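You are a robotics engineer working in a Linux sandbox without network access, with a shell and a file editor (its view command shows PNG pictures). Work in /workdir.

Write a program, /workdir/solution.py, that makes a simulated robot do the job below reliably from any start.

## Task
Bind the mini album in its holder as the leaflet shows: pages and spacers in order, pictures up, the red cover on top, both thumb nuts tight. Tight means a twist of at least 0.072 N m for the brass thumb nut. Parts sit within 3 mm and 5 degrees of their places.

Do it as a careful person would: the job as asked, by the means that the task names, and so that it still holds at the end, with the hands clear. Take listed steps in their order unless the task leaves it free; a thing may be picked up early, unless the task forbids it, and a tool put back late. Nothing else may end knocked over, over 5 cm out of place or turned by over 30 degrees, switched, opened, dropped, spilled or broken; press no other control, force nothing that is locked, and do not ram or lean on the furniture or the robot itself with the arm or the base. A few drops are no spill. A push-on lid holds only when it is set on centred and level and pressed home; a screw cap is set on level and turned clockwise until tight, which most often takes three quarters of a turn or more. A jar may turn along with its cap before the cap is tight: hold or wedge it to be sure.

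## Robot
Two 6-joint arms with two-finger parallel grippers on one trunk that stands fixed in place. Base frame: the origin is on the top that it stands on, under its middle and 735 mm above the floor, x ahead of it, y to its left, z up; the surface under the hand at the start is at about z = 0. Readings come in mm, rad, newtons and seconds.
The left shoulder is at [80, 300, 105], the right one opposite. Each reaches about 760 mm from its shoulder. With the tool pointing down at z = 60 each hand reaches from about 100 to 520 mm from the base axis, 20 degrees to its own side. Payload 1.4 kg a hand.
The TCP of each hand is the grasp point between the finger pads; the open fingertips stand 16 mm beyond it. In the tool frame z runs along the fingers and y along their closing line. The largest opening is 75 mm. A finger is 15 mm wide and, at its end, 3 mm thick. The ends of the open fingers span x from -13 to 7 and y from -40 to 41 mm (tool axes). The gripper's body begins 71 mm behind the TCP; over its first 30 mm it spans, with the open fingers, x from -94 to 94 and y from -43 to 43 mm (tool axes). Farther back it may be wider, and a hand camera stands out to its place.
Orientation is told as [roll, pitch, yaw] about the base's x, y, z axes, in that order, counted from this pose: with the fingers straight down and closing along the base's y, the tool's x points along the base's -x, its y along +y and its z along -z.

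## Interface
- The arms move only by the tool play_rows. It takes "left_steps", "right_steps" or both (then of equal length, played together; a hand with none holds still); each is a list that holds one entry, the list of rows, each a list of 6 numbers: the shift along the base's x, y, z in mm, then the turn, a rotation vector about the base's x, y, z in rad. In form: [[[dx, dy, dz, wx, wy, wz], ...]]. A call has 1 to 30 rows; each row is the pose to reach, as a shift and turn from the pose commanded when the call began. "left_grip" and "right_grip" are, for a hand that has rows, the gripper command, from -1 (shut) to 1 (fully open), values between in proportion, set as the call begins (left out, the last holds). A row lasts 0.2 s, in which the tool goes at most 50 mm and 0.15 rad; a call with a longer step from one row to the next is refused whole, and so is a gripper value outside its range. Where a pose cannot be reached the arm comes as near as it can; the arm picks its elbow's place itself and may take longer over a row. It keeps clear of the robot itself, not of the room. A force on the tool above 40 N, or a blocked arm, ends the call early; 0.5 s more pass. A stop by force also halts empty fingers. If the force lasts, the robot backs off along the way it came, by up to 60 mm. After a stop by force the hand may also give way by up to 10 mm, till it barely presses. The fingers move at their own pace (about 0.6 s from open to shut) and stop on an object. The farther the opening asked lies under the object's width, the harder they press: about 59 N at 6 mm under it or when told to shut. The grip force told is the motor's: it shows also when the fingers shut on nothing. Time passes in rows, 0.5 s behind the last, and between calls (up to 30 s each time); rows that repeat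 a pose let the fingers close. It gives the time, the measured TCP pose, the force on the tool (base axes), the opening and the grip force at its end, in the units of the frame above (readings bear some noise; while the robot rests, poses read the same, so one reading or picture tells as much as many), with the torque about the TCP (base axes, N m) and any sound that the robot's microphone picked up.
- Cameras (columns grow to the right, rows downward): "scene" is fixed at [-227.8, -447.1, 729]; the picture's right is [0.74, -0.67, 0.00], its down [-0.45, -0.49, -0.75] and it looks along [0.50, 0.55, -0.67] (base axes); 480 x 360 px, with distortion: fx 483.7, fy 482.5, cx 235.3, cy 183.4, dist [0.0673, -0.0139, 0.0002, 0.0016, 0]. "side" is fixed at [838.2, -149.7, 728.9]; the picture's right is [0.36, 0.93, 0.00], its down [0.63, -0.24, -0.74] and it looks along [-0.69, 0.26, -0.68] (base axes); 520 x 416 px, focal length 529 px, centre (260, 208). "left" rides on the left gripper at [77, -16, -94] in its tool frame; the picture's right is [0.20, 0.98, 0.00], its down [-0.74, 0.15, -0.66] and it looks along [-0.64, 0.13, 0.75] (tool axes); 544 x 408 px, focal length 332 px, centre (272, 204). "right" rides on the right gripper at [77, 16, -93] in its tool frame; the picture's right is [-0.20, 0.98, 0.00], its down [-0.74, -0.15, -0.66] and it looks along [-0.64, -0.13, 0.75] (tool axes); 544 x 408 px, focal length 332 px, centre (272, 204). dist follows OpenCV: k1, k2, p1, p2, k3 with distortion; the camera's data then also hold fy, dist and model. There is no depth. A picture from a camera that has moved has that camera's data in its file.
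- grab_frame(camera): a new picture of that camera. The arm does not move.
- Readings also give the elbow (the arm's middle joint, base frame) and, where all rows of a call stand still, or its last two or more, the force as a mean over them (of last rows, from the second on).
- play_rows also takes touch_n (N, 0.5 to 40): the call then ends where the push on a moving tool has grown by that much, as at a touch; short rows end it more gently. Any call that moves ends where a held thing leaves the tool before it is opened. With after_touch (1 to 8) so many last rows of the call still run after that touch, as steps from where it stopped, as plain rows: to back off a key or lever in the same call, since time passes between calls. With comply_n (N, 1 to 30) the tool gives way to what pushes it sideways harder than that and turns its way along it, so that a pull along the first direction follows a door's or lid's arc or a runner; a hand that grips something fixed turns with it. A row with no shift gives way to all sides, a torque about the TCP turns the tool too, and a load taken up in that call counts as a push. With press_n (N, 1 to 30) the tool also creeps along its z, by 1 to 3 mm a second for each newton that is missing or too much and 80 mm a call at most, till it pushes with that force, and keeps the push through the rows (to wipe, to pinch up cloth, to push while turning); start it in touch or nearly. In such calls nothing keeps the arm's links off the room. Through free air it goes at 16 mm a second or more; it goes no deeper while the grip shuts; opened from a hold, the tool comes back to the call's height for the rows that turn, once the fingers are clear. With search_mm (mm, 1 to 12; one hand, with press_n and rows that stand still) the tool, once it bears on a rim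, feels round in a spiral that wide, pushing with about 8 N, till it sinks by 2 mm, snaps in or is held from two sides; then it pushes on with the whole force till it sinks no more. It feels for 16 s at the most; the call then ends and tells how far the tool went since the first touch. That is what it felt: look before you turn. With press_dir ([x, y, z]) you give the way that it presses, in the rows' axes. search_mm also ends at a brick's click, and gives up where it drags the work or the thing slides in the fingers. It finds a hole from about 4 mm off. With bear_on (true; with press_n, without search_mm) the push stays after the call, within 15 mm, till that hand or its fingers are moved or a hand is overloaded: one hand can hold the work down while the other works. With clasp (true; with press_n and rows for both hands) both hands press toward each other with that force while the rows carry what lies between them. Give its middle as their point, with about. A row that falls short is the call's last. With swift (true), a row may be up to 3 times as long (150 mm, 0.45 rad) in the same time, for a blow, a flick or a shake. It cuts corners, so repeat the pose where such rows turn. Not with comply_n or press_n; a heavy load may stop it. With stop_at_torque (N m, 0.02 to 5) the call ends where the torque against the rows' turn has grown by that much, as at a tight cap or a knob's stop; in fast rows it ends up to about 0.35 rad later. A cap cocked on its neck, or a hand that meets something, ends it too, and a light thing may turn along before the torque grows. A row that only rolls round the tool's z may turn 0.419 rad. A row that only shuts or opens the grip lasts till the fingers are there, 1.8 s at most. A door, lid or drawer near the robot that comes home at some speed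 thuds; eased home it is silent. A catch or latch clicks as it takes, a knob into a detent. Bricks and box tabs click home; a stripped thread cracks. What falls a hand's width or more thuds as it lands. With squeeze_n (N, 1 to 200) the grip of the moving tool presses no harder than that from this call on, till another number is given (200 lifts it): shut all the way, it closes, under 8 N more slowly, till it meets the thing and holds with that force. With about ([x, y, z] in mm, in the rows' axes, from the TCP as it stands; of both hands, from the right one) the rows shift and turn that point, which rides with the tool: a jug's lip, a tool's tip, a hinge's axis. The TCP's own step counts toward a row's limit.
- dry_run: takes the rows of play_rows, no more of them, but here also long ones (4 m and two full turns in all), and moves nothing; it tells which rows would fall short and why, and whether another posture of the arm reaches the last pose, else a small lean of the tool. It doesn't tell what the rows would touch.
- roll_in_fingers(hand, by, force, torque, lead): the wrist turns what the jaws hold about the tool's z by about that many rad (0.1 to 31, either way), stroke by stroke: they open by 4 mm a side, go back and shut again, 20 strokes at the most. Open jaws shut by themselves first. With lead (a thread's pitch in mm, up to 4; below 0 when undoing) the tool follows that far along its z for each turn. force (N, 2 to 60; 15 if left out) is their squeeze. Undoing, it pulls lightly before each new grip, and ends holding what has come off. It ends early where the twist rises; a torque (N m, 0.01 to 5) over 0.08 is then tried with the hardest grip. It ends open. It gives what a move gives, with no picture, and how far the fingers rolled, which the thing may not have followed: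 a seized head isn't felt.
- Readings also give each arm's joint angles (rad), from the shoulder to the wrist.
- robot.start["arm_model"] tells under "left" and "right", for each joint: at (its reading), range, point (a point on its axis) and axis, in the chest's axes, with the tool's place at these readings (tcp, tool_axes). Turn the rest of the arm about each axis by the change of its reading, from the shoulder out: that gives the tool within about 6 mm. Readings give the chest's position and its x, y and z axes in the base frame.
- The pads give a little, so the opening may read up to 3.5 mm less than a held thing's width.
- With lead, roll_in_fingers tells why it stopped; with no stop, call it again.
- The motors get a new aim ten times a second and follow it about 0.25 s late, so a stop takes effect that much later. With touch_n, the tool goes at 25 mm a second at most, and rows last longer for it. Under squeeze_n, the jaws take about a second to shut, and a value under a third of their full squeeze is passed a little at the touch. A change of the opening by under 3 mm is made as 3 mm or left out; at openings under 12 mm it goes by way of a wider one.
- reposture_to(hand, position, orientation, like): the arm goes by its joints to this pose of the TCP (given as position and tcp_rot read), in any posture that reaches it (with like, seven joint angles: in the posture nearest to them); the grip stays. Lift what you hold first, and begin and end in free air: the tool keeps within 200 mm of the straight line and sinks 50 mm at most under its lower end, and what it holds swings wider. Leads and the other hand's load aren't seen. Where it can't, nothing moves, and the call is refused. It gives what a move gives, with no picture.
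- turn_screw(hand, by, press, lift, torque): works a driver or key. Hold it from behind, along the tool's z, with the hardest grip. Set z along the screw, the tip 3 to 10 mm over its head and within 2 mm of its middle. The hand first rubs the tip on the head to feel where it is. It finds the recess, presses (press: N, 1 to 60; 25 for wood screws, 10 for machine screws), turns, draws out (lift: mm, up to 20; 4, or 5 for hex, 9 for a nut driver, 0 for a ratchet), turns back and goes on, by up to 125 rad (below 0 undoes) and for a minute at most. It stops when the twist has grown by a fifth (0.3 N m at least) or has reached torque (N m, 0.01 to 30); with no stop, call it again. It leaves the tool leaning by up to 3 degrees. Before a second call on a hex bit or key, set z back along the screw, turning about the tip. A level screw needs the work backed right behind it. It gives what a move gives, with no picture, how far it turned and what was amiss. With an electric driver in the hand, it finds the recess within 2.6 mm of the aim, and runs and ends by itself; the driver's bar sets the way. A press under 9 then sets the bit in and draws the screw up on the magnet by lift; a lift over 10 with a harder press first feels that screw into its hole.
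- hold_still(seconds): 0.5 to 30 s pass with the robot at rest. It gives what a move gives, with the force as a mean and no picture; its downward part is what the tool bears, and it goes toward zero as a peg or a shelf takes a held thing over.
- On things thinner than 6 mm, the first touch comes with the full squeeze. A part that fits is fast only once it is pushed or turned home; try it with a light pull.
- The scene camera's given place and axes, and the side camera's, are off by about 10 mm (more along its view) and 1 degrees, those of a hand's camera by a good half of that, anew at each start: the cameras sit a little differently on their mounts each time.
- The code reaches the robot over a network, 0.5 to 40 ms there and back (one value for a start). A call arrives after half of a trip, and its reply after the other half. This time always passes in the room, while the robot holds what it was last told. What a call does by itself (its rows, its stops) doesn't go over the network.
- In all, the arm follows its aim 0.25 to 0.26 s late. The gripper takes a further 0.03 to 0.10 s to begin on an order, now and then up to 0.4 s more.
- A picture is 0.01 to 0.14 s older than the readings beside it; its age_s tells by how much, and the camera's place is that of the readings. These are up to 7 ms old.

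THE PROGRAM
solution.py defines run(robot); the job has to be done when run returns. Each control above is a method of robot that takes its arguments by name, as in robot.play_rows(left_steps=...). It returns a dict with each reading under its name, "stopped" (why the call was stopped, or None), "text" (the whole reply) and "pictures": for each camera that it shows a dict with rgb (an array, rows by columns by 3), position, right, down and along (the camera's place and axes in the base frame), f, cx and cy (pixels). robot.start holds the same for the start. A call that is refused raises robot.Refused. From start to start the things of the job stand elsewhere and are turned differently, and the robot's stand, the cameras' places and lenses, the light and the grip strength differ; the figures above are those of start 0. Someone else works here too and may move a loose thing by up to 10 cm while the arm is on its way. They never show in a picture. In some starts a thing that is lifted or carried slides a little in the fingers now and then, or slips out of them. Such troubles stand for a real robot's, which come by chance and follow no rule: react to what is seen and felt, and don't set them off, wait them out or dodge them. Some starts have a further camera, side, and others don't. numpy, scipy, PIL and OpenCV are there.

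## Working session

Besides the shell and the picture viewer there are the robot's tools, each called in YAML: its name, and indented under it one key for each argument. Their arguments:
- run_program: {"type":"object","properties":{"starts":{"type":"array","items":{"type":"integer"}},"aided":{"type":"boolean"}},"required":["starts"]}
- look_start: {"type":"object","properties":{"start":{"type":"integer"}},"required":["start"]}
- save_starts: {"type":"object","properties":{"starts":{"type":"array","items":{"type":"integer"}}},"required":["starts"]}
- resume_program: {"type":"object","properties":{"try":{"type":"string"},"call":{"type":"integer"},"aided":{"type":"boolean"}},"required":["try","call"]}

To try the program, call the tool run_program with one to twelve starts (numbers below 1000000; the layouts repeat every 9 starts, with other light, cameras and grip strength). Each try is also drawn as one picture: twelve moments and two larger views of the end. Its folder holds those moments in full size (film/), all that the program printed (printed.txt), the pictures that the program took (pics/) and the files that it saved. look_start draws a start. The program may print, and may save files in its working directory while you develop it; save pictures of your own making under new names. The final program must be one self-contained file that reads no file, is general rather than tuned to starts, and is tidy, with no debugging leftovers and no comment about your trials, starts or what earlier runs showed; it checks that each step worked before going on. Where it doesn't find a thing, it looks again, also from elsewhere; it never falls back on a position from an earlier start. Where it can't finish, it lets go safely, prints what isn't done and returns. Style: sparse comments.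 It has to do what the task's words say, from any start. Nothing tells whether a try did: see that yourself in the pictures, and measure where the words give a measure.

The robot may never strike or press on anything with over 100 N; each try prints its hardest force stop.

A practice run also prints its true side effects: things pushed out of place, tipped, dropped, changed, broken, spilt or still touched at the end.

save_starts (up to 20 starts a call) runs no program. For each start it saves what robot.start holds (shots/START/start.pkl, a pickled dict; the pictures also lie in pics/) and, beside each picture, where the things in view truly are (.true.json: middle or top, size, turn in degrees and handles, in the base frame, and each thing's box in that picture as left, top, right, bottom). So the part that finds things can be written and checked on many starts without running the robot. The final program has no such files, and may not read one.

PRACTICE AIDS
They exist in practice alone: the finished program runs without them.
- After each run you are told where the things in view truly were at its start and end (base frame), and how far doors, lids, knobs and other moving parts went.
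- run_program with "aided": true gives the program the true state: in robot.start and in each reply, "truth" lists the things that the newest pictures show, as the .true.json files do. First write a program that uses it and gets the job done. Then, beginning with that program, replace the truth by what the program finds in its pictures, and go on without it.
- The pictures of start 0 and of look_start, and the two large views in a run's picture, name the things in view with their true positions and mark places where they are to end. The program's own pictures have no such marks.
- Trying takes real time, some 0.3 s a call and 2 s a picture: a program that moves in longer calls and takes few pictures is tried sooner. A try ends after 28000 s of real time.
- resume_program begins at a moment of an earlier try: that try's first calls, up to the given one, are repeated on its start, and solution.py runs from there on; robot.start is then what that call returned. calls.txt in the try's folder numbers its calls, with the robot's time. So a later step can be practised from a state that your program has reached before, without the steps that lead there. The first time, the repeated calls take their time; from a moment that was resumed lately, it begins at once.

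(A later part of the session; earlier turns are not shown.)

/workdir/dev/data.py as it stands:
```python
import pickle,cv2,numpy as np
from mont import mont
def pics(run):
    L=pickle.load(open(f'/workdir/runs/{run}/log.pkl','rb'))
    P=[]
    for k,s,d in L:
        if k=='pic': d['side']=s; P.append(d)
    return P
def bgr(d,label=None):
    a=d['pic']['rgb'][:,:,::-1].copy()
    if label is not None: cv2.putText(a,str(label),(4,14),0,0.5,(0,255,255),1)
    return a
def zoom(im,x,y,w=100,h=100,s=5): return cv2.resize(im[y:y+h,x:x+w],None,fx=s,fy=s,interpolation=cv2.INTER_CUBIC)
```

```bash
cd /workdir && sed -n 1,340p src/e_job.py
```

```text
# ---------------------------------------------------------------- the job

SPACER, COVER, NUT = Sheet("spacer", "brown", 8.0), Sheet("red cover", "red"), Nut()
ORDER = [Sheet("blue page", "blue"), SPACER, Sheet("yellow page", "yellow"), SPACER, Sheet("pink page", "pink"), SPACER,
         Sheet("green page", "green"), SPACER, Sheet("title page", "white"), COVER]
POSTS = np.array([[-HOLE_X, HOLE_Y], [HOLE_X, HOLE_Y]])
FULL, THREAD_START = THICK * len(ORDER), 34.7
TIPS = np.array([0, 0, TIP_Z])
CLEAR_Z, TRIES = 70.0, 6
SQUEEZE, TURNING_SQUEEZE = 30.0, 22.0
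TIGHT, IDLE_TWIST, NUT_DEPTH = 0.072, 0.06, 7.5
LYING, ASTRAY = spread(6, 6, 0.3, 0.004, 0.004, 0.1), spread(6, 6, 5, 0.06, 0.06, 0.1)
TABLE = np.array([(x, y, REST_Z) for x in range(110, 490, 25) for y in range(-320, 490, 25)])
ASIDE = [np.array([x, y, 0]) for x, y in ((0, 0), (0.8, 0), (-0.8, 0), (0, 0.6), (0, -0.6), (1.5, 0.4), (-1.5, -0.4))]


class Part:
    """A loose thing at the pose T where it was last seen, from eye; it is astray if it may lie at any height and tilt.

    held and grasped are its present and its first pose in the hand's frame; seat is its place
    in the back cover's frame, at height 0.
    """

    def __init__(self, thing, T, merit, astray, eye):
        self.thing, self.T, self.merit, self.astray, self.eye = thing, T, merit, astray, eye
        self.sure, self.promise = False, 80 * (merit - 0.5)
        self.held = self.grasped = self.yaw = None
        self.seat = flat(0, HOLE_Y - thing.hole_y, thing.height)

    def confirms(self, other):
        """A drawing on the leaflet may pass for a part, but not at the same spot from two places."""
        agree = norm(self.T[:2, 3] - other.T[:2, 3]) < (16 if self.thing.is_page else 8)
        return agree and norm(self.eye - other.eye) > 40 and self.merit + other.merit > 1.5

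    @property
    def middle(self):
        """The point of the underside that lies between the holes, in the hand's frame."""
        return apply(self.held, self.thing.holes.mean(0) - (0, 0, self.thing.height))


def grip_pose(along, pitch, yaw, depth):
    """The hand in a part's frame, its lowest fingertip corner this far under the part's top."""
    return flat(0, 0, 0, yaw) @ tool((-along, 0, 5.7 * abs(math.sin(pitch)) - depth), 0, pitch) @ pose(-TIPS)


def opening_for(thing):
    return min(75, thing.width + 18)


def with_tips_at(hand, z):
    return raised(hand, z - apply(hand, TIPS)[2])


def in_view(camera, points):
    """Which points show well, above the fingers."""
    x, y, z = apply(inv(camera), points).T
    return (np.abs(x) < np.minimum(0.62 * z, 140)) & (y > -0.5 * z) & (y < -0.08 * z)


class Job:
    def __init__(self, robot):
        self.robot, self.calibration, self.holder = robot, Calibration(), Holder()
        self.arms = [Arm(robot, side, self.calibration) for side in ("left", "right")]
        self.parts, self.vacated, self.todo, self.cover_shift = [], [], ORDER + [NUT, NUT], np.eye(4)
        self.busy = self.in_hand = self.on_posts = None
        self.rear, self.trouble_spot = 0.0, None

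    @property
    def back_cover(self):
        return self.calibration.holder @ self.cover_shift

    def park(self, arm):
        arm.travel(tool((300, 330 * arm.sign, 120), 0, -0.1))

    def take_turn(self, arm):
        if self.busy not in (None, arm):
            self.park(self.busy)
        self.busy = arm

    # The holder

    def find_holder(self, arm, shot):
        centre = flat(*shot.ray_to(shot.centre - (0, 70), HOLDER_Z)[0])
        found = [shot.fit(self.holder, T, spread(15, 15, 15, 0.07, 0.07, 0.1), (9, 6, 4, 3, 2, 1.5, 1.5))
                 for lift in (0, -14, 14) for T in shot.search(self.holder, raised(centre, lift), 130, self.holder.yaws, 3, 2.5)]
        fit = max(found, key=lambda f: f.support * min(f.visible, 0.6))
        print("   holder", arm.side, round(fit.support, 2), round(fit.visible, 2), fit.T[:3, 3])  # DEV
        if fit.support < 0.8 or fit.visible < 0.5:
            return False
        if self.calibration.first_seen is None:
            self.calibration.first_seen = flat(*fit.T[:2, 3], HOLDER_Z, yaw_of(fit.T))
        arm.learn(shot, fit, self.calibration.holder, None)
        return True

    def sight_holder(self, arm, shot, pushed=False):
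        """Corrects the calibration by what shows of the holder."""
        if pushed:
            self.calibration.loosen(arm.index)
        expected = self.calibration.holder
        doubt = arm.doubt(expected, None)[1]
        view = shot.without(expected, [box(61, 30, 0, self.holder.stack)]) if self.holder.stack else shot
        if self.holder.stack == FULL:
            view = view.without(expected, [box(9, 9, FULL, POST_HEIGHT + 6, x, y) for x, y in POSTS])
        starts = [expected]
        if doubt[0, 0] + doubt[1, 1] > 3:
            starts += view.search(self.holder, expected, 14, np.radians([-3, -1.5, 0, 1.5, 3]), 2)
        fit = view.best_fit(self.holder, starts, doubt, expected)
        if fit.support < 0.8 and not pushed:
            return self.sight_holder(arm, shot, True)
        self.robot.note("holder", arm=arm.side, shot=view, fit=fit, thing=self.holder.stack, off=diff(inv(expected) @ fit.T, np.eye(4)))  # DEV
        if fit.support > 0.65 and fit.good.sum() > 12:
            arm.learn(view, fit, expected, None)
            shot.T = view.T
        else: print("   holder not seen", round(fit.support, 2), fit.good.sum())  # DEV

    def sight_posts(self, shot, bare_from):
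        """Finds where the back cover lies within its play in the holder."""
        posts, holder = Posts(bare_from), self.calibration.holder
        doubt = spread(0.8, 0.5, 0.02, 0.001, 0.001, 0.003)
        fit = max((shot.fit(posts, holder @ flat(x, y, 0), doubt, (2, 1.5, 1.5), holder) for x in (-1, 0, 1) for y in (-0.6, 0, 0.6)),
                  key=lambda f: f.good.sum())
        self.robot.note("posts", shot=shot, fit=fit, thing=bare_from)  # DEV
        print("   posts", round(fit.support, 2), round(fit.visible, 2), diff(inv(holder) @ fit.T, np.eye(4))[[0, 1, 5]] * [1, 1, 1e3])  # DEV
        found = fit.support > 0.72 and fit.visible > 0.4
        shift = diff(inv(holder) @ fit.T, np.eye(4)) if found else diff(self.cover_shift, np.eye(4)) / 2
        self.cover_shift = flat(*np.clip(shift[:2], -1, 1), 0, shift[5])

    def get_bearings(self, arm):
        """Finds the camera's place on the hand, then the holder."""
        self.take_turn(arm)
        pictures = []
        for x, y, pitch in ((330, 300, 0), (260, 290, 0.1), (300, 200, -0.1), (220, 160, 0.1)):
            arm.travel(tool((x, y * arm.sign, 125), 0, pitch), grip=75)
            arm.look()
            pictures.append(arm.picture)
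        arm.find_mount(pictures)
        for aside in ((0, 0), (50, -30), (-20, -70), (50, 70), (-20, -150), (80, -130)):
            if self.calibration.first_seen is None:
                x, y = np.add((220, 70), aside)
            else:
                x, y, _ = apply(self.calibration.holder, (-45 + 0.3 * aside[0], 20 * arm.sign + 0.3 * aside[1], 0))
            arm.travel(tool((x, y, 115), 0, -0.1))
            if self.find_holder(arm, arm.look()):
                break
        else:
            raise Trouble("the holder was not found")
        for x, y, z, yaw in ((-55, 35, 100, 0.25), (-35, 0, 78, 0), (-60, 5, 80, -0.3)):
            arm.travel(self.calibration.holder @ tool((x, y * arm.sign, z), yaw * arm.sign, -0.1))
            self.sight_holder(arm, arm.look())

    # Finding the parts

    def spot(self, arm, shot, thing, starts, astray):
        """Fits a thing from each pose; gives merit, fit and that pose, the best first."""
        found = []
        for T in starts:
            fit = shot.best_fit(thing, [T], arm.doubt(T, ASTRAY if astray else LYING)[1], T, (6, 4, 3, 2, 1.5))
            holes = fit.support_of(1) if thing is NUT else fit.support_of(4, 5)
            colour = shot.colour_match(thing, fit.T) + (0.3 if thing.is_page else 0.55)
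            found.append(((0.7 * fit.support + 0.3 * holes) * min(1.0, 0.4 + fit.visible) * min(1.0, colour), fit, T))
        return sorted(found, key=lambda entry: -entry[0])

    def off_posts(self, thing, T):
        """How far a thing's holes are from the posts, seen from above."""
        holes = apply(inv(self.back_cover) @ T, thing.holes)[:, None, :2]
        return np.linalg.norm(holes - POSTS, axis=2).min(1).max()

    def is_loose(self, thing, T):
        """Whether a thing at this pose is neither on the posts nor within the holder."""
        x, y, z = apply(inv(self.back_cover), T[:3, 3])
        return self.off_posts(thing, T) > 5 and (abs(x) > 80 or abs(y) > 50 or z > 0)

    def gather(self, arm, shot, things, astray):
        """Notes the things of these kinds that a picture shows."""
        x, y, _ = shot.ray_to(shot.centre - (0, 70), 0)[0]
        for part in self.parts:
            part.promise *= 0.5 if in_view(shot.T, part.T[:3, 3]) else 1
        for thing in things:
            grounds = (0, REST_Z, HOLDER_Z + self.holder.stack) if astray else (thing.ground,)
            starts = [T for z in grounds for T in shot.search(thing, flat(x, y, z + thing.height), 150, thing.yaws, 5,
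                                                               1.2 if thing is NUT else 2.0)]
            noted = []
            for merit, fit, start in self.spot(arm, shot, thing, starts, astray):
                self.robot.note("spot", arm=arm.side, thing=thing.name, merit=merit, T=fit.T, support=fit.support, visible=fit.visible)  # DEV
                near = [p for p in self.parts
                        if p.thing is thing and norm(p.T[:2, 3] - fit.T[:2, 3]) < (60 if thing.is_page else 22)]
                if merit < 0.6 or not self.is_loose(thing, fit.T) or any(p in noted for p in near):
                    continue
                T = arm.learn(shot, fit, start, LYING) if merit > 0.8 and thing.is_page and not astray else fit.T
                new = Part(thing, T, merit, astray, shot.T[:3, 3])
                part = max([new] + near, key=lambda p: min(p.merit, 0.85))
                part.sure = any(p.sure or new.confirms(p) for p in near)
                self.parts = [p for p in self.parts if p not in near] + [part]
                noted.append(part)

    def found(self, thing):
        return [part for part in self.parts if part.thing is thing and part.sure]

    def missing(self):
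        return [thing for thing in dict.fromkeys(self.todo) if len(self.found(thing)) < self.todo.count(thing)]

    def outlooks(self, arm):
        """Poses, high over the things, from which an arm's camera looks over the table."""
        views = []
        for bearing in np.arange(-1.5, 1.6, 0.3):
            for reach in (180, 255, 330):
                x, y = arm.chain.point[0, :2] + reach * np.array([math.cos(bearing), math.sin(bearing)])
                if 160 < x < 340 and -30 < y * arm.sign < 440:
                    views += [tool((x, y, 115), bearing, -0.15) @ flat(0, 0, 0, roll) for roll in (-1.8, -0.9, 0, 0.9, 1.8)]
        return views

    def survey(self, astray):
        """Looks over the table until all parts are found, each time where most is left to see."""
        unseen, self.parts = np.ones(len(TABLE)), [part for part in self.parts if part.sure]
        if self.trouble_spot is not None:
            unseen += 4 * np.exp(-(np.linalg.norm(TABLE[:, :2] - self.trouble_spot, axis=1) / 110) ** 2)
        for arm in sorted(self.arms, key=lambda other: other is not self.busy):
            views = self.outlooks(arm)
            while views and self.missing():
                doubtful = [p for p in self.parts if not p.sure and p.thing in self.missing()]
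                points = np.vstack([TABLE] + [p.T[:3, 3] for p in doubtful])
                own_side = (points[:, 1] - self.calibration.holder[1, 3]) * arm.sign > -60
                weights = np.r_[unseen, [p.promise for p in doubtful]] * own_side
                gains = np.array([weights[in_view(view @ arm.mount, points)].sum() for view in views])
                if gains.max() < 8:
                    break
                ways = np.array([norm(diff(view, arm.hand) * ([1 / 200] * 3 + [0.4] * 3)) for view in views])
                view = views.pop(int((gains / (1 + 0.4 * ways)).argmax()))
                self.take_turn(arm)
                if arm.is_free(view):
                    arm.travel(view, grip=75)
                    shot = arm.look()
                    self.gather(arm, shot, self.missing(), astray)
                    unseen[in_view(shot.T, TABLE)] *= 0.1
                    print("   view", arm.side, view[:2, 3], round(yaw_of(view), 1), round(gains.max()), [(p.thing.name[:3], round(p.promise), round(p.merit, 2)) for p in self.parts if not p.sure], [t.name[:3] for t in self.missing()])  # DEV

    # Picking up

    def seat(self, part, height):
        """A part's pose on the posts, its underside this far over the back cover."""
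        return raised(self.back_cover @ part.seat, height)

    def crowding(self, part, hand):
        """How near the open hand comes to the album, and how far it reaches out over what stands behind the parts."""
        points = apply(hand, np.vstack(Fingers(opening_for(part.thing)).hulls()))
        local = apply(inv(self.calibration.holder), points)
        room = min(np.linalg.norm(np.maximum(np.c_[np.abs(local[:, :2]), local[:, 2]] - corner, 0), axis=1).min()
                   for corner in ((77, 46, 0), (60, 29, self.holder.stack)))
        body = np.vstack([points, apply(hand, box(94, 43, -101, -71))])
        reach = (body[:, 0] - 0.7 * body[:, 2]).max() - self.rear
        return max(0, 10 - room) / 3 + max(0, reach - 12) / 10

    def grips(self, part):
        """The ways to take a part, as cost, the part's yaw in its seat and the hand in the part's frame."""
        thing = part.thing
        if thing is NUT:
            return [(0, -yaw, grip_pose(0, 0, yaw, NUT_DEPTH)) for yaw in np.radians(np.arange(0, 360, 20))]
        alongs = {24: 0, 10: 0.8, -8: 1.6, -24: 2.0} if thing.is_page else {8: 0, -4: 0.6}
        depth = THICK + (0.4 if part.astray or thing is COVER else 1.5)
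        return [(cost + 2 * abs(pitch + 0.05), 0 if thing.is_page else yaw, grip_pose(along, pitch, yaw, depth))
                for yaw in (0, math.pi) for along, cost in alongs.items() for pitch in (-0.35, -0.2, -0.1, 0, 0.15, 0.3, 0.45)]

    def can_reach(self, arm, hand):
        """Whether the hand gets down to a pose, with some leeway toward the robot."""
        inward = arm.chain.point[0, :2] - hand[:2, 3]
        nearer, above = pose(np.r_[8 * inward / norm(inward), 0]), with_tips_at(hand, CLEAR_Z)
        return arm.is_free(above, nearer @ above, nearer @ raised(hand, -4))

    def plan(self, part):
        """The arm and the grip that suit both where a part lies and the holder."""
        ranked = []
        for arm in self.arms:
            seat, shoulder = self.nut_seat(arm) if part.thing is NUT else part.seat, arm.chain.point[0, :2]
            for cost, yaw, grip in self.grips(part):
                hand, room = part.T @ grip, float(norm(part.T[:2, 3] - shoulder) < 540)
                over = raised(self.back_cover @ seat, POST_HEIGHT + 10) @ flat(0, 0, 0, yaw) @ grip
                for goal in (over, with_tips_at(hand, CLEAR_Z), hand):
                    room = min(room, arm.solve(goal)[2]) if room > 0.04 else room
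                if room > 0.04:
                    cost += norm(over[:2, 3] - shoulder) / 150 + max(0, norm(hand[:2, 3] - shoulder) - 380) / 70
                    cost += 0.15 * abs(arm.solve(hand)[1][5]) + 12 * max(0, 0.18 - room) + self.crowding(part, hand)
                    ranked.append((cost, arm, yaw, grip, seat))
        for cost, arm, yaw, grip, seat in sorted(ranked, key=lambda entry: entry[0]):
            self.take_turn(arm)
            if self.can_reach(arm, part.T @ grip):
                print(part.thing.name, arm.side, part.T[:3, 3], apply(grip, TIPS), "pitch", round(-math.asin(grip[0, 2]), 2), "cost", round(cost, 2), "crowding", round(self.crowding(part, part.T @ grip), 2))  # DEV
                part.T, part.seat = part.T @ flat(0, 0, 0, -yaw), seat
                return arm, flat(0, 0, 0, yaw) @ grip
        raise Trouble(f"the {part.thing.name} is out of reach")

    def relocate(self, arm, part, half):
        """Finds a part again near where it was."""
        shot, thing = arm.look(), part.thing
        around = part.T if part.astray else flat(*part.T[:2, 3], thing.ground + thing.height, yaw_of(part.T))
        yaws = thing.yaws if thing is NUT else np.radians(np.arange(-half, half + 1, 2) * 0.7)
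        merit, fit, start = self.spot(arm, shot, thing, shot.search(thing, around, half, yaws, 3), part.astray)[0]
        self.robot.note("part", arm=arm.side, shot=shot, fit=fit, thing=thing, merit=merit)  # DEV
        if merit < 0.5:
            self.vacated = []
            raise Trouble(f"the {thing.name} is not where it was")
        part.T = fit.T if part.astray else arm.learn(shot, fit, start, LYING)

    def pick(self, arm, part, grip):
        thing = part.thing
        arm.travel(with_tips_at(part.T @ grip, CLEAR_Z), grip=opening_for(thing))
        self.relocate(arm, part, 20)
        arm.go(raised(part.T @ grip, 16))
        self.relocate(arm, part, 5)
        limits = (1.2, 0.8, 0.02, 4 * thing.aim_limits[3])
        arm.settle(raised(part.T @ grip, 16), TIPS, (2.5, 3, 0.03, 1.5 * limits[3]))
        arm.go(part.T @ grip, step=4)
        for _ in range(3):
            arm.settle(part.T @ grip, TIPS, limits)
            self.relocate(arm, part, 3)
            if arm.excess(part.T @ grip, TIPS, limits).max() < 1.3:
                break
        print("   grasp error", arm.error(part.T @ grip, TIPS) * [1, 1, 1, 1e3, 1e3, 1e3])  # DEV
        arm.grip(0, SQUEEZE)
        part.held = part.grasped = moved(inv(grip), diff(inv(arm.hand) @ part.T, inv(grip)) * (1, 0, 1, 1, 1, 0))
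        self.in_hand = part
        arm.go(raised(arm.hand, 12), step=4)
        arm.go(with_tips_at(arm.hand, CLEAR_Z))
        self.sight_held(arm, part, arm.look())

    def holds(self, arm):
        return self.in_hand is not None and abs(arm.gap - self.in_hand.thing.width) < 5

    def sight_held(self, arm, part, shot):
        """Finds how a part sits in the fingers, also if it has slid or swung in them."""
        thing, expected = part.thing, arm.hand @ part.grasped
        fit = shot.best_fit(thing, [arm.hand @ part.held], thing.in_grip, expected)
        if fit.support < 0.8:
            starts = [arm.hand @ pose(TIPS + (x, 0, z), turn((0, swing, 0))) @ pose(-TIPS) @ part.held
                      for x in range(-9, 10, 3) for z in (0, 2) for swing in (-0.14, 0, 0.14)]
            slid = max((shot.fit(thing, T, thing.in_grip + thing.sliding) for T in starts), key=lambda f: f.support * f.visible)
            print("   slid?", round(fit.support, 2), round(slid.support, 2), diff(inv(expected) @ slid.T, np.eye(4)) * [1, 1, 1, 1e3, 1e3, 1e3])  # DEV
            if slid.support > fit.support + 0.12:
                fit, part.grasped = slid, inv(arm.hand) @ slid.T
```

```bash
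cd /workdir && sed -n 340,660p src/e_job.py
```

```text
                fit, part.grasped = slid, inv(arm.hand) @ slid.T
        self.robot.note("held", arm=arm.side, shot=shot, fit=fit, thing=thing, off=diff(inv(expected) @ fit.T, np.eye(4)))  # DEV
        if fit.support < 0.5 or not self.holds(arm):
            raise Trouble(f"the {thing.name} is not right in the fingers")
        part.held = inv(arm.hand) @ fit.T

    def put_down(self, arm, part, T):
        hand = raised(T, 1.5) @ inv(part.held)
        arm.travel(with_tips_at(hand, CLEAR_Z))
        arm.go(hand, step=8)
        arm.grip(opening_for(part.thing))
        self.in_hand, part.T = None, T
        self.parts.append(part)
        arm.go(with_tips_at(arm.hand, CLEAR_Z), step=8)

    def take(self, thing):
        """Picks up a part. A page that can only be had by its far end is first moved to a free place on a rest."""
        for second_grip in (False, True):
            part = max(self.found(thing), key=lambda p: p.merit)
            self.parts.remove(part)
            arm, grip = self.plan(part)
            self.pick(arm, part, grip)
            reach = [norm(T[:2, 3] - arm.chain.point[0, :2]) for T in self.vacated]
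            places = [i for i in np.argsort(reach) if 190 < reach[i] < 480] if apply(grip, TIPS)[0] > 5 and not second_grip else []
            place = next((i for i in places if thing.is_page and self.can_reach(arm, self.vacated[i] @ inv(part.held))), None)
            if place is None:
                self.vacated += [part.T] if thing.is_page and not part.astray else []
                return arm, part
            self.put_down(arm, part, self.vacated.pop(place))

    # Threading

    def sight_both(self, arm, part, pushed=False):
        """Looks at the held part and the holder; gives the picture."""
        shot = arm.look()
        self.sight_held(arm, part, shot)
        self.sight_holder(arm, shot.without(arm.hand @ part.held, [part.thing.hull], 3), pushed)
        shot.T = arm.hand @ arm.mount
        return shot

    def hand_for(self, part, height, shift=(0, 0, 0)):
        return pose(shift) @ self.seat(part, height) @ inv(part.held)

    def heights(self, arm, part):
        """How far the lower rims of a held part's holes are over the back cover."""
        return apply(inv(self.back_cover) @ arm.hand @ part.held, part.thing.holes)[:, 2] - part.thing.height

    def poised(self, arm, part, step, height, aside):
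        """The hand at a height from which a dip of the shoulder alone centres the holes at a step of the posts."""
        twist = arm.jacobian(part.middle)[:, 1]
        twist, level = twist / twist[2], self.hand_for(part, step)
        centre = apply(level, part.middle)
        tilt = turn(twist[3:] * (height - part.thing.threaded - 1))
        return pose(centre + twist[:3] * (height - step) + aside, tilt) @ pose(-centre) @ level

    def dip(self, arm, part, height):
        for _ in range(3):
            drop = self.heights(arm, part).mean() - height
            if drop > 1.2:
                arm.lift(-min(drop, 7), part.middle)

    def thread(self, arm, part):
        """Works a part over the posts' tips, and a sheet then over the step where their shanks begin.

        At each step it aims and dips; a part that catches is rubbed to and fro twice before it is lifted and aimed anew.
        """
        thing = part.thing
        arm.travel(self.hand_for(part, POST_HEIGHT + 20) if thing is NUT else self.hand_for(part, POST_HEIGHT + 12, (-12, -42, 0)))
        shot = self.sight_both(arm, part)
        self.sight_posts(shot.without(arm.hand @ part.held, [thing.hull]), self.holder.stack + 2)
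        if arm.solve(self.hand_for(part, POST_HEIGHT))[2] < 0.02:
            raise Trouble(f"the {thing.name} has swung too far in the fingers")
        arm.go(self.poised(arm, part, POST_HEIGHT, POST_HEIGHT + 8, 0), step=8)
        arm.settle(self.poised(arm, part, POST_HEIGHT, POST_HEIGHT + 5, 0), part.middle, (1, 1.5, 0.03, 2 * thing.aim_limits[3]), 3)
        catches, pressed_at, touched, looks = {POST_HEIGHT: 0, SHANK_HEIGHT: 0}, None, False, 0
        for _ in range(80):
            shot = self.sight_both(arm, part, touched)
            heights, looks = self.heights(arm, part), looks + 1
            print("   at", (apply(inv(self.back_cover) @ arm.hand @ part.held, thing.holes) - apply(part.seat, thing.holes)).ravel(), arm.force, pressed_at or "")  # DEV
            if heights.max() < thing.threaded and self.off_posts(thing, arm.hand @ part.held) < 3:
                print("  through", *catches.values())  # DEV
                return
            step = POST_HEIGHT if thing is NUT or heights.max() > POST_HEIGHT - 1.5 else SHANK_HEIGHT
            catches[step] += pressed_at == step
            if catches[step] == 3 * len(ASIDE):
                break
            aside, under = ASIDE[catches[step] // 3], step - (5.5 if step == POST_HEIGHT else 3.3)
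            if heights.max() < 34 and thing is not NUT:
                self.sight_posts(shot, heights.max() + THICK + 1)
            if pressed_at == step and catches[step] % 3:
                arm.rub(arm.error(self.hand_for(part, max(under, step - 4), aside), part.middle), part.middle)
                continue
            height = np.clip(heights.mean(), step + 2.2 + np.ptp(heights) / 2, step + (6 if step == POST_HEIGHT else 4.5))
            goal = self.poised(arm, part, step, height, aside)
            leeway = (1 if step == POST_HEIGHT else 1.5) + 0.2 * looks
            print("     excess", arm.excess(goal, part.middle, thing.aim_limits))  # DEV
            if pressed_at != step and arm.excess(goal, part.middle, thing.aim_limits).max() < leeway:
                self.dip(arm, part, under)
                pressed_at, touched, looks = step, True, 0
                continue
            if pressed_at == step:
                arm.lift(step + 3.5 - heights.mean(), part.middle)
            arm.settle(goal, part.middle, thing.aim_limits, 6)
            pressed_at = None
        raise Trouble(f"the {thing.name} does not go onto the posts")

    def lay(self, arm, part):
        """Lowers a threaded sheet until the fingertips are just over the stack, and lets it go."""
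        height = self.holder.stack + (3.5 if part.thing.is_page else 6)
        if self.heights(arm, part).mean() > height + 2:
            arm.go(self.hand_for(part, height, (0, -0.3, 0)), step=3)
        arm.grip(part.thing.width + 10)
        self.in_hand = None
        arm.go(with_tips_at(arm.hand, CLEAR_Z), step=8)

    def is_seated(self, arm, part):
        """Whether a sheet lies in its place on the stack, as seen from up to three places."""
        below = self.holder.stack
        self.holder.stack = below + THICK
        for view in (None, (-45, 15, 0), (-35, -15, 0)):
            if view:
                arm.travel(self.back_cover @ tool(np.add(view, (0, 0, 80)), 0, -0.1), grip=75)
            shot = arm.look()
            self.sight_holder(arm, shot, True)
            self.sight_posts(shot, below + THICK + 2)
            expected = self.seat(part, below)
            fit = shot.best_fit(part.thing, [expected], spread(0.7, 0.7, 1, 0.02, 0.02, 0.01), expected)
            off = diff(fit.T, expected)
            self.robot.note("seated", arm=arm.side, shot=shot, fit=fit, thing=part.thing)  # DEV
            print("   seated", round(fit.support, 2), round(shot.colour_match(part.thing, fit.T), 2), off * [1, 1, 1, 1e3, 1e3, 1e3])  # DEV
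            if fit.support > 0.65 and shot.colour_match(part.thing, fit.T) > 0.4 and abs(off[2]) < 1.8 and norm(off[3:]) < 0.06:
                return True
        self.holder.stack = below
        return False

    def rub_home(self, arm):
        """Rubs a sheet that hangs on the posts down with the shut fingers."""
        hand = self.back_cover @ flat(0, HOLE_Y, 0) @ grip_pose(0, -0.1, 0, 0)
        arm.travel(with_tips_at(hand, CLEAR_Z), grip=0)
        for height in np.arange(POST_HEIGHT + THICK, self.holder.stack, -4):
            arm.go(raised(hand, height), step=4)
            if arm.error(raised(hand, height), TIPS)[2] < -5:
                break
            arm.rub(arm.error(raised(hand, height - 3), TIPS), TIPS)
        arm.go(with_tips_at(arm.hand, CLEAR_Z), step=8)

    def check_sheet(self, arm, part):
        if not self.is_seated(arm, part):
            self.rub_home(arm)
            if not self.is_seated(arm, part):
                self.on_posts = None
                raise Trouble(f"the {part.thing.name} is not in its place")

    # Nuts

    def stroke(self, arm, post):
        """The yaws between which a hand turns the nut on a post."""
        x, y, _ = apply(inv(self.back_cover), arm.chain.point[0])
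        middle = math.atan2(HOLE_Y - y, post - x)
        return middle + 1.5, middle - 1.5

    def nut_seat(self, arm):
        """The next post, at a yaw from which the camera sees the holder's near corner."""
        post = POSTS[self.todo.count(NUT) % 2, 0]
        first, last = self.stroke(arm, post)
        outward = first + wrap(math.atan2(-HOLE_X, -post) - first + 1.5) - 1.5
        return flat(post, HOLE_Y, NUT_HEIGHT, np.clip(outward, last + 0.7, first))

    def swing(self, arm, part, yaw, height):
        """Turns the hand round the post to a yaw."""
        joints = []
        for part.yaw in np.linspace(part.yaw, yaw, 2 + int(abs(yaw - part.yaw) / 0.13))[1:]:
            part.seat = flat(*part.seat[:3, 3], part.yaw)
            joints.append(arm.solve(self.hand_for(part, height))[1])
        arm.follow(joints, unhindered=arm.gap > NUT.width + 4)

    def sight_nut(self, arm, part, height, sure):
        """Looks at a nut on its post and gives its height; where that is sure, the nut serves as a landmark."""
        shot = arm.look()
        self.sight_holder(arm, shot, True)
        expected = self.seat(part, height)
        own = spread(0.3, 0.3, 0.6 if sure else 3, 0.01, 0.01, 0.01)
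        starts = [raised(expected, dz) for dz in (0, -2, 2)]
        fit = shot.best_fit(NUT, starts, arm.doubt(expected, own)[1], expected, (6, 4, 3, 2, 1.5))
        self.robot.note("nut", arm=arm.side, shot=shot, fit=fit, thing=NUT)  # DEV
        print("   nut", round(fit.support, 2), "expected", round(height, 1), diff(inv(expected) @ fit.T, np.eye(4))[:3], arm.error(self.hand_for(part, height), TIPS)[:3])  # DEV
        if fit.support < 0.5:
            raise Trouble("the thumb nut is not on its post")
        return height + (inv(expected) @ arm.learn(shot, fit, expected, own))[2, 3]

    def grip_nut(self, arm, part, height, squeeze):
        self.sight_nut(arm, part, height, True)
        arm.settle(self.hand_for(part, height), TIPS, (1.0, 1.2, 0.03, 0.1), 4)
        arm.grip(0, squeeze)

    def return_to_nut(self, arm, part):
        """Takes hold of a nut that was left on its post, and gives its height."""
        part.held, self.on_posts = inv(grip_pose(0, 0, 0, NUT_DEPTH)), None
        arm.travel(with_tips_at(self.hand_for(part, FULL), CLEAR_Z + 5), grip=opening_for(NUT) - 4)
        height = np.clip(self.sight_nut(arm, part, (FULL + THREAD_START) / 2, False), FULL, THREAD_START)
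        self.on_posts = part
        arm.go(self.hand_for(part, height), step=4)
        self.grip_nut(arm, part, height, TURNING_SQUEEZE)
        return height

    def twists_hard(self, arm, part, last, height, idle):
        """Turns on in short steps; tells whether the wrist twisted well over the mark more than once."""
        hard = 0
        for yaw in np.arange(part.yaw - 0.3, last - 0.1, -0.3):
            self.swing(arm, part, yaw, height)
            print("   twist", arm.twist, "idle", idle, "gap", arm.gap)  # DEV
            hard += arm.twist - idle > 1.7 * TIGHT
            if hard == 3:
                break
        return hard >= 2

    def screw(self, arm, part):
        """Runs a nut down stroke by stroke; the squeeze limits the twist, for the fingers slip on the tight nut."""
        part.seat = self.nut_seat(arm)
        first, last = self.stroke(arm, part.seat[0, 3])
        part.yaw = view = last + (yaw_of(part.seat) - last) % (2 * math.pi)
        height = THREAD_START if self.holds(arm) else self.return_to_nut(arm, part)
        self.in_hand, idle, squeeze, tight = None, [IDLE_TWIST], TURNING_SQUEEZE, False
        for _ in range(24):
            pressing = min(self.heights(arm, part)[0], height + 1) - 1.5
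            drop = PITCH * (part.yaw - last) / (2 * math.pi)
            if height > FULL:
                self.swing(arm, part, last, pressing)
                idle += [arm.twist] if height > FULL + 1.5 else []
                print("   turned", round(height, 1), arm.twist, arm.gap)  # DEV
            else:
                tight = self.twists_hard(arm, part, last, pressing, np.median(idle))
                squeeze = min(36, squeeze + 2)
            height = max(FULL, height - drop)
            arm.grip(opening_for(NUT) - 4)
            part.held = inv(grip_pose(0, 0, 0, NUT_DEPTH))
            if tight:
                break
            self.swing(arm, part, first, height)
            self.grip_nut(arm, part, height, squeeze)
        else:
            raise Trouble("the thumb nut does not get tight")
        self.swing(arm, part, view, height + 3)
        if self.sight_nut(arm, part, height, False) > FULL + 2:
            raise Trouble("the thumb nut does not screw down")
        arm.go(with_tips_at(arm.hand, CLEAR_Z + 10), step=8)

    # The whole

    def add(self, thing):
        """Puts the next thing on the album."""
        if self.on_posts is None:
            if not self.found(thing):
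                self.survey(astray=True)
            if not self.found(thing):
                raise Trouble(f"the {thing.name} was not found")
            arm, part = self.take(thing)
            self.thread(arm, part)
            self.on_posts = part
            if thing is not NUT:
                self.lay(arm, part)
        (self.screw if thing is NUT else self.check_sheet)(self.busy, self.on_posts)
        self.on_posts = None

    def withdraw(self):
        """Gets the hand up into free air; a part that it still holds goes back to where it lay."""
        arm, part = self.busy, self.in_hand
        self.trouble_spot = arm.hand[:2, 3]
        if self.on_posts or not self.holds(arm):
            if part and self.off_posts(part.thing, arm.hand @ part.held) < 3:
                self.on_posts = part
            self.in_hand = None
            arm.grip(min(75, arm.gap + 12))
        arm.go(with_tips_at(arm.hand, max(CLEAR_Z + 10, apply(arm.hand, TIPS)[2])), step=8)
        if not arm.aim_known:
            arm.renew_aim()
        if self.in_hand:
            self.put_down(arm, part, part.T)

    def attempt(self, step, *arguments):
        """Runs a step; after a setback it withdraws the hand and tries again."""
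        for setbacks in range(TRIES):
            try:
                if setbacks:
                    self.withdraw()
                return step(*arguments)
            except (Trouble, self.robot.Refused) as trouble:
                print("Trouble:", trouble)  # DEV
                self.robot.checkpoint(self, trouble=True)  # DEV
                if setbacks == TRIES - 1:
                    raise

    def find_parts(self):
        for arm in self.arms:
            self.attempt(self.get_bearings, arm)
        self.attempt(self.survey, False)
        self.rear = max([apply(p.T, p.thing.hull)[:, 0].max() for p in self.parts if p.sure], default=0.0)
        for p in self.parts: print("   ", p.thing.name, p.T[:3, 3], round(math.degrees(yaw_of(p.T))), round(p.merit, 2), p.sure)  # DEV

    def bind(self):
        while self.todo:
            self.robot.checkpoint(self)  # DEV
            self.attempt(self.add, self.todo[0])
            self.todo.pop(0)
        self.attempt(self.park, self.busy)


def run(robot):
    job = Job(robot)
    try:
        job.find_parts()
        job.bind()
        print("The album is bound and both thumb nuts are tight.")
    except (Trouble, robot.Refused) as trouble:
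        print(f"Stopped because {trouble}. Not done:", ", ".join(thing.name for thing in job.todo) or "clearing the hands")
        with contextlib.suppress(Trouble, robot.Refused):
            job.withdraw()
            job.park(job.busy)
```

```bash
cd /workdir; cat dev/build.py; ls dev runs; cat dev/bias.py
```

```text
import sys,glob
# build.py final | dev | path/to/experiment.py  [replay_run calls]
mode=sys.argv[1]
t=''.join(open(f).read() for f in sorted(glob.glob('/workdir/src/*.py')))
if mode=='final': t=''.join(l for l in t.splitlines(True) if not l.rstrip().endswith('# DEV'))
else:
    if mode!='dev': t+='\n\n'+open(mode).read()
    t+='\nQUIET=200\nREPLAY=%r\n'%((sys.argv[2],int(sys.argv[3])) if len(sys.argv)>2 else None,)
    t+=open('/workdir/dev/rec.py').read()
open('/workdir/solution.py','w').write(t)
compile(t,'solution.py','exec');print(len(t.splitlines()),'lines')
dev:
a0.py
b2.py
b3.py
base0.py
base1.py
bias.py
build.py
bundle.py
calls.py
data.py
e_dry.py
e_fine.py
e_hop.py
e_nut1.py
e_nut2.py
e_nut3.py
e_nut4.py
e_nut5.py
e_rig.py
e_rub.py
e_sheets.py
e_survey.py
e_views.py
geo0.py
geo1.py
geo2.py
geo3.py
geo4.py
geo5.py
joints.py
kin.py
lib.py
mkstate.py
mont.py
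n0.py
n1.py
n2.py
n3.py
p2.py
p3.py
p4.py
p5.py
posts.py
r1.py
r10.py
r11.py
r12.py
r13.py
r14.py
r15.py
r16.py
r17.py
r2.py
r3.py
r4.py
r5.py
r6.py
r7.py
r8.py
r9.py
rec.py
s.py
sp.py
st.py
t_all.py
t_band.py
t_kin.py
t_mount.py
v1.py
v2.py
v3.py
v4.py
v5.py
v6.py
v7.py
v8.py

runs:
002_start2
003_start0
004_start0
005_start0
006_start0
006_start3
006_start7
007_start0
008_start0
009_start0
010_start0
011_start0
012_start0
013_start0
014_start0
015_start0
016_start0
017_start0
018_start0
019_start0
020_start0
021_start0
022_start10
022_start11
022_start12
022_start13
022_start14
022_start15
022_start16
022_start17
023_start100
023_start101
024_start100
024_start102
024_start103
024_start104
025_start101
025_start102
026_start101
026_start102
from lib import *
# per threading episode: mean (estimate - truth) of the held part relative to the holder
KEY={'spacer':'spacer','blue page':'blue','yellow page':'yellow','pink page':'pink','green page':'green','title page':'title','red cover':'front cover'}
def episodes(r):
    L,N=load(r);H={d['n']:d for d in N if d['tag']=='holder'};eps=[];last=None
    hx=None
    for e in L:
        if e[0]!='note' and isinstance(e[2],dict):
            for t in e[2].get('truth') or []:
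                if 'back cover' in t['name'] and hx is None: hx=242 if t['centre'][0]<270 else 292
    for d in N:
        if d['tag']=='part': last=None
        if d['tag']=='held' and d['n'] in H and d['thing'] is not NUT:
            h=H[d['n']]
            rel=inv(inv(h['shot'].T)@h['fit'].T)@inv(d['shot'].T)@d['fit'].T
            c=rel[:3,3]+(hx,85,17)
            T=[t for t in d['truth'] if KEY[d['thing'].name] in t['name']]
            if not T: continue
            t=min(T,key=lambda t:norm(np.array(t['centre'])-c+(0,0,1.5)))
            if last is None: last=[];eps.append(last)
            last.append(dict(n=d['n'],held=d,holder=h,rel=rel,true=np.array(t['centre'])-(hx,85,17),t=t))
    return eps
if __name__=='__main__':
  for r in sys.argv[1:]:
    print('==',r)
    for ep in episodes(r):
        th=ep[0]['held']['thing'];out=''
        for lo,hi in((43,54),(30,39)):
            E=[e['rel'][:3,3]-(0,0,1.5)-e['true'] for e in ep if lo<e['rel'][2,3]<hi]
            if E: out+=' | %2d %s'%(len(E),np.round(np.mean(E,0),1))
        hand=inv(ep[-1]['held']['fit'].T)@ep[-1]['held']['shot'].T
        print(ep[0]['n'],th.name[:6],ep[0]['held']['arm'][0],'cam',np.round(hand[:3,3]),out)
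```

```bash
cd /workdir/dev && cat lib.py rec.py e_rub.py; python3 bias.py 025_start101 025_start102 026_start101 026_start102 2>&1 | tail -40
```

```text
import sys,glob,pickle
sys.path.insert(0,'/workdir/dev')
from data import *
for _f in sorted(glob.glob('/workdir/src/*.py')): exec(compile(open(_f).read(),_f,'exec'))
np.set_printoptions(precision=2,suppress=True,linewidth=170)
def camT(p): return pose(p['position'],Rotation.from_matrix(np.c_[p['right'],p['down'],p['along']]).as_matrix())
def draw(shot,items,s=1):
    im=shot.image[:,:,::-1].copy();im[shot.free==0]=im[shot.free==0]*0.9+(12,0,12)
    im=cv2.resize(im.clip(0,255).astype(np.uint8),None,fx=s,fy=s,interpolation=cv2.INTER_CUBIC)
    for thing,T in items:
        f=T if isinstance(T,Fit) else None;T=f.T if f else T
        e=thing.edges(apply(inv(T),shot.T[:3,3]));uv=(shot.project(T,e[:,:3])+.5)*s-.5
        for i,u in enumerate(uv):
            c=(0,255,0) if f is None or len(f.good)!=len(uv) or f.good[i] else (0,0,255) if f.seen[i] else (255,128,0)
            x,y=np.round(u).astype(int)
            if 0<=x<im.shape[1] and 0<=y<im.shape[0]: im[y:y+1+(s>1),x:x+1+(s>1)]=c
    return im
THINGS={t.name:t for t in ORDER+[NUT]}
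def load(run):
    if len(run)<4: run=sorted(glob.glob(f'/workdir/runs/{run}*'))[0].split('/')[-1]
    L=pickle.load(open(f'/workdir/runs/{run}/log.pkl','rb'));notes=[];pic=truth=None
    for e in L:
        if e[0]=='grab_frame': pic=e[2]['pictures'][e[1]['camera']];truth=e[2].get('truth')
        if e[0]=='note':
            d=dict(e[2],tag=e[1],pic=pic,truth=truth)
            if 'shot' in d:
                s=Shot(pic,d['shot']['T']);s.free=np.unpackbits(d['shot']['free']).reshape(s.free.shape);d['shot']=s
            if 'fit' in d: f=object.__new__(Fit);f.__dict__.update(d['fit']);d['fit']=f
            if e[1]=='holder': h=Holder();h.stack=d['thing'];d['thing']=h
            elif e[1]=='posts': d['thing']=Posts(d['thing'])
            elif d.get('thing') in THINGS: d['thing']=THINGS[d['thing']]
            notes.append(d)
    return L,notes
def show(notes,ns,s=1,crop=None):
    out=[]
    for n in ns:
        N=[d for d in notes if d['n']==n and 'fit' in d]
        if not N: continue
        sh=N[0]['shot'];items=[]
        for d in N:
            f=d['fit'];f2=object.__new__(Fit);f2.__dict__.update(f.__dict__,T=sh.T@inv(d['shot'].T)@f.T);items.append((d['thing'],f2))
        im=draw(sh,items,s)
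        if crop: im=im[crop[1]*s:crop[3]*s,crop[0]*s:crop[2]*s].copy()
        cv2.putText(im,'%d %s'%(n,' '.join('%s %.2f'%(d['tag'],d['fit'].support) for d in N)),(4,14),0,0.5,(0,255,255),1);out.append(im)
    return out


import pickle, traceback, time, io
def _pack(v):
    if isinstance(v,Shot): return dict(T=v.T.copy(),free=np.packbits(v.free))
    if isinstance(v,Fit): return dict(v.__dict__)
    if isinstance(v,(Sheet,Nut)): return v.name
    return v
class _P(pickle.Pickler):
    def persistent_id(s,o):
        if isinstance(o,Recorder): return ('robot','')
        if isinstance(o,(Sheet,Nut)): return ('thing',o.name)
        if isinstance(o,type) and globals().get(o.__name__) is o and o.__name__!='Rotation': return ('cls',o.__name__)
class _U(pickle.Unpickler):
    def persistent_load(s,p): return REC if p[0]=='robot' else globals()[p[1]] if p[0]=='cls' else {t.name:t for t in ORDER+[NUT]}[p[1]]
class Recorder:
    def __init__(s,robot):
        s.robot=robot; s.start=robot.start; s.Refused=robot.Refused; s.log=[('start',{},robot.start)]; s.n=0; s.states={}
    def __getattr__(s,name):
        def call(**kw):
            s.n+=1
            try: r=getattr(s.robot,name)(**kw)
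            except s.Refused as e:
                s.log.append((name,kw,('refused',str(e)))); raise
            s.log.append((name,kw,r)); return r
        return call
    def checkpoint(s,job,**extra):
        f=io.BytesIO(); _P(f).dump((job,extra)); s.states[s.n]=f.getvalue(); print('   checkpoint')
    def note(s,tag,**kw): s.log.append(('note',tag,dict({k:_pack(v) for k,v in kw.items()},n=s.n)))
def _resume(job,trouble=False):
    if trouble: job.withdraw()
    job.bind()
_run=run
def run(robot):
    global REC,print
    REC=Recorder(robot); lines=[]; import builtins
    def print(*a): lines.append('%4d '%REC.n+' '.join(map(str,a)))
    t=time.process_time(); np.set_printoptions(precision=1,suppress=True,linewidth=170)
    try:
        if REPLAY:
            job,extra=_U(io.BytesIO(pickle.load(open('/workdir/runs/%s/states.pkl'%REPLAY[0],'rb'))[REPLAY[1]])).load(); REC.n=REPLAY[1]
            REC.log.append(('note','resume',dict(n=REC.n,aims={a.side:a.aim for a in job.arms})))
            (globals().get('resume') or _resume)(job,**extra)
        else: _run(REC)
    except Exception: print(traceback.format_exc())
    finally:
        pickle.dump(REC.log,open('log.pkl','wb')); pickle.dump(REC.states,open('states.pkl','wb')); open('out.txt','w').write('\n'.join(lines)+'\n')
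        builtins.print('\n'.join(l for l in lines if not l.startswith('     ',4) and not l.startswith('    ',4))[-QUIET:],'\ncpu',round(time.process_time()-t))
def rub2(self, error, point, path, step):
    lead, before, leads = self.lead_for(self.joint_steps(error, point, self.SHOULDER, self.UP)), 0, []
    for x,y in path:
        dq = self.joint_steps(error + np.r_[x*self.hand[:3,0]+y*self.hand[:3,1], 0, 0, 0], point, self.WRIST, [1, 1, 0, 0, 0, 40])
        leads.append(np.r_[lead[:3], (dq + np.where(dq > before, self.band[1], self.band[0]))[3:]])
        before = dq
    self.lead_by(leads, step)
def circ(r0,r1,turns,n=6): 
    k=int(turns*n); return [((r0+(r1-r0)*i/k)*math.cos(2*math.pi*i/n),(r0+(r1-r0)*i/k)*math.sin(2*math.pi*i/n)) for i in range(k+1)]+[(0,0)]
VAR={'x1.7':([(1.7,0),(-1.7,0),(0,0)],1.6),'x3':([(3,0),(-3,0),(0,0)],1.6),'c1.5':(circ(1.5,1.5,2),3),'s1-3':(circ(1,3,3),4),'X':([(2.5,1.5),(-2.5,-1.5),(-2.5,1.5),(2.5,-1.5),(0,0)],2.5)}
_init=Job.__init__
def __init__(s,robot): _init(s,robot); s.todo=[SPACER]*4
Job.__init__=__init__
def _bind(s):
    rng=np.random.default_rng(1)
    want=1 if s.found(SPACER)[0].T[0,3]%2<5 and s.calibration.holder[0,3]>275 else -1
    s.parts=[p for p in s.parts if p.sure and p.T[1,3]*want>0]
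    arm,part=s.take(SPACER); s.thread(arm,part); s.robot.checkpoint(s)
    names=list(VAR);k=0
    for trial in range(70):
        for _ in range(2):
            if s.heights(arm,part).mean()<33: arm.lift(34.3-s.heights(arm,part).mean(),part.middle)
        a=rng.uniform(0,6.3);aside=np.r_[np.array([math.cos(a),math.sin(a)])*rng.uniform(0.7,1.3),0]
        arm.settle(s.poised(arm,part,SHANK_HEIGHT,34,aside),part.middle,(0.5,1.5,0.04,0.006),4)
        press=(3.3,1.8)[k//len(names)%2]
        s.dip(arm,part,SHANK_HEIGHT-3.3 if press>3 else SHANK_HEIGHT-2.3)
        shot=s.sight_both(arm,part,True);h=s.heights(arm,part)
        off=lambda:(apply(inv(s.calibration.holder)@arm.hand@part.held,SPACER.holes)-apply(part.seat,SPACER.holes)).ravel()
        if h.max()<29.9: print('T direct',aside[:2],off());continue
        o=off();name=names[k%len(names)];k+=1
        rub2(arm,arm.error(s.hand_for(part,SHANK_HEIGHT-press,aside),part.middle),part.middle,*VAR[name])
        s.sight_both(arm,part,True);h2=s.heights(arm,part)
        print('T rub',name,press,'OK' if h2.mean()<h.mean()-1.0 else 'no',aside[:2],o,off(),arm.force)
Job.bind=_bind
== 025_start101
105 blue p r cam [-99.  16.  96.]  |  4 [ 0.1 -0.  -2.2] |  2 [-0.2  0.2 -1.3]
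152 spacer r cam [-93.  16.  88.]  |  2 [-1.1  0.1  0. ] |  3 [-0.6 -0.1  0. ]
186 yellow l cam [-98.  -5.  96.]  |  2 [ 0.2  0.  -1.5] |  2 [-0.4  0.3 -1.4]
222 spacer r cam [-92.  17.  89.]  |  3 [-1.1  0.2  0.3] | 39 [-0.6  0.8  0.6]
401 spacer r cam [-93.  16.  87.]  |  1 [-1.5  0.4  0.1] |  5 [-0.9  0.3  0.9]
438 pink p l cam [-106.   -6.   89.]  |  2 [ 0.  -0.4 -1.8] |  3 [-0.3 -0.1 -1.2]
482 spacer l cam [-91.  -5.  88.]  |  2 [-0.5  0.2  1.1] | 23 [-1.  -0.1  0.7]
641 green  l cam [-100.   -4.   94.]  |  3 [-0.1  0.1 -1.4] |  4 [-0.7 -0.2 -1.9]
687 spacer l cam [-92.  -6.  89.]  |  2 [-0.4  0.   0.5] |  4 [-0.3  0.1  0.8]
791 title  l cam [-80.  -5. 109.]  |  2 [-0.6  0.3  0.4] |  2 [-0.1  0.1  0.5]
828 red co r cam [-100.   15.   97.]  |  5 [ 0.3 -0.  -0.5] |  3 [0.  0.1 0.1]
== 025_start102
118 blue p l cam [-109.  -13.  102.]  |  2 [ 0.3  0.8 -1.9] |  1 [-0.7 -0.5 -1.8]
152 spacer l cam [-92. -12. 102.]  |  4 [-0.  -0.2 -0.4] |  4 [-0.3 -0.1 -0.1]
198 yellow l cam [-98. -13. 109.]  |  2 [-0.2 -0.1 -1.3] |  3 [-0.2 -0.1 -1. ]
237 spacer l cam [-116.  -14.   79.]  |  3 [ 0.4 -0.2 -0.2] |  3 [-0.1 -0.1 -0.1]
275 pink p l cam [-108.  -11.  101.]  |  2 [-0.6  0.4 -1.7] |  2 [-0.7  0.  -0.7]
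309 spacer l cam [-107.  -13.   87.]  |  1 [0.3 0.4 0.2] | 20 [-1.2 -0.   0.6]
439 green  l cam [-80. -12. 119.]  |  3 [ 0.1  0.4 -1.6] |  3 [-0.1  0.3 -1.1]
472 spacer l cam [-91. -12. 102.]  |  2 [ 0.2 -0.1  0.7] | 14 [-0.7 -0.1  0.3]
566 title  l cam [-66. -12. 118.]  |  4 [-0.1  0.1  0.7] |  5 [-0.4 -0.   0.5]
617 red co r cam [-107.   15.   84.]  |  5 [ 0.8  0.1 -0.1] |  4 [-0.4  0.3  0.1]
== 026_start101
107 spacer r cam [-93.  17.  89.]  |  2 [-0.7  0.9  1.3] | 146 [-0.5  1.4  0.3]
== 026_start102
102 spacer l cam [-67. -13. 119.]  |  3 [-0.3  0.  -0.1] | 84 [ 0.1  0.  -0.5]
```

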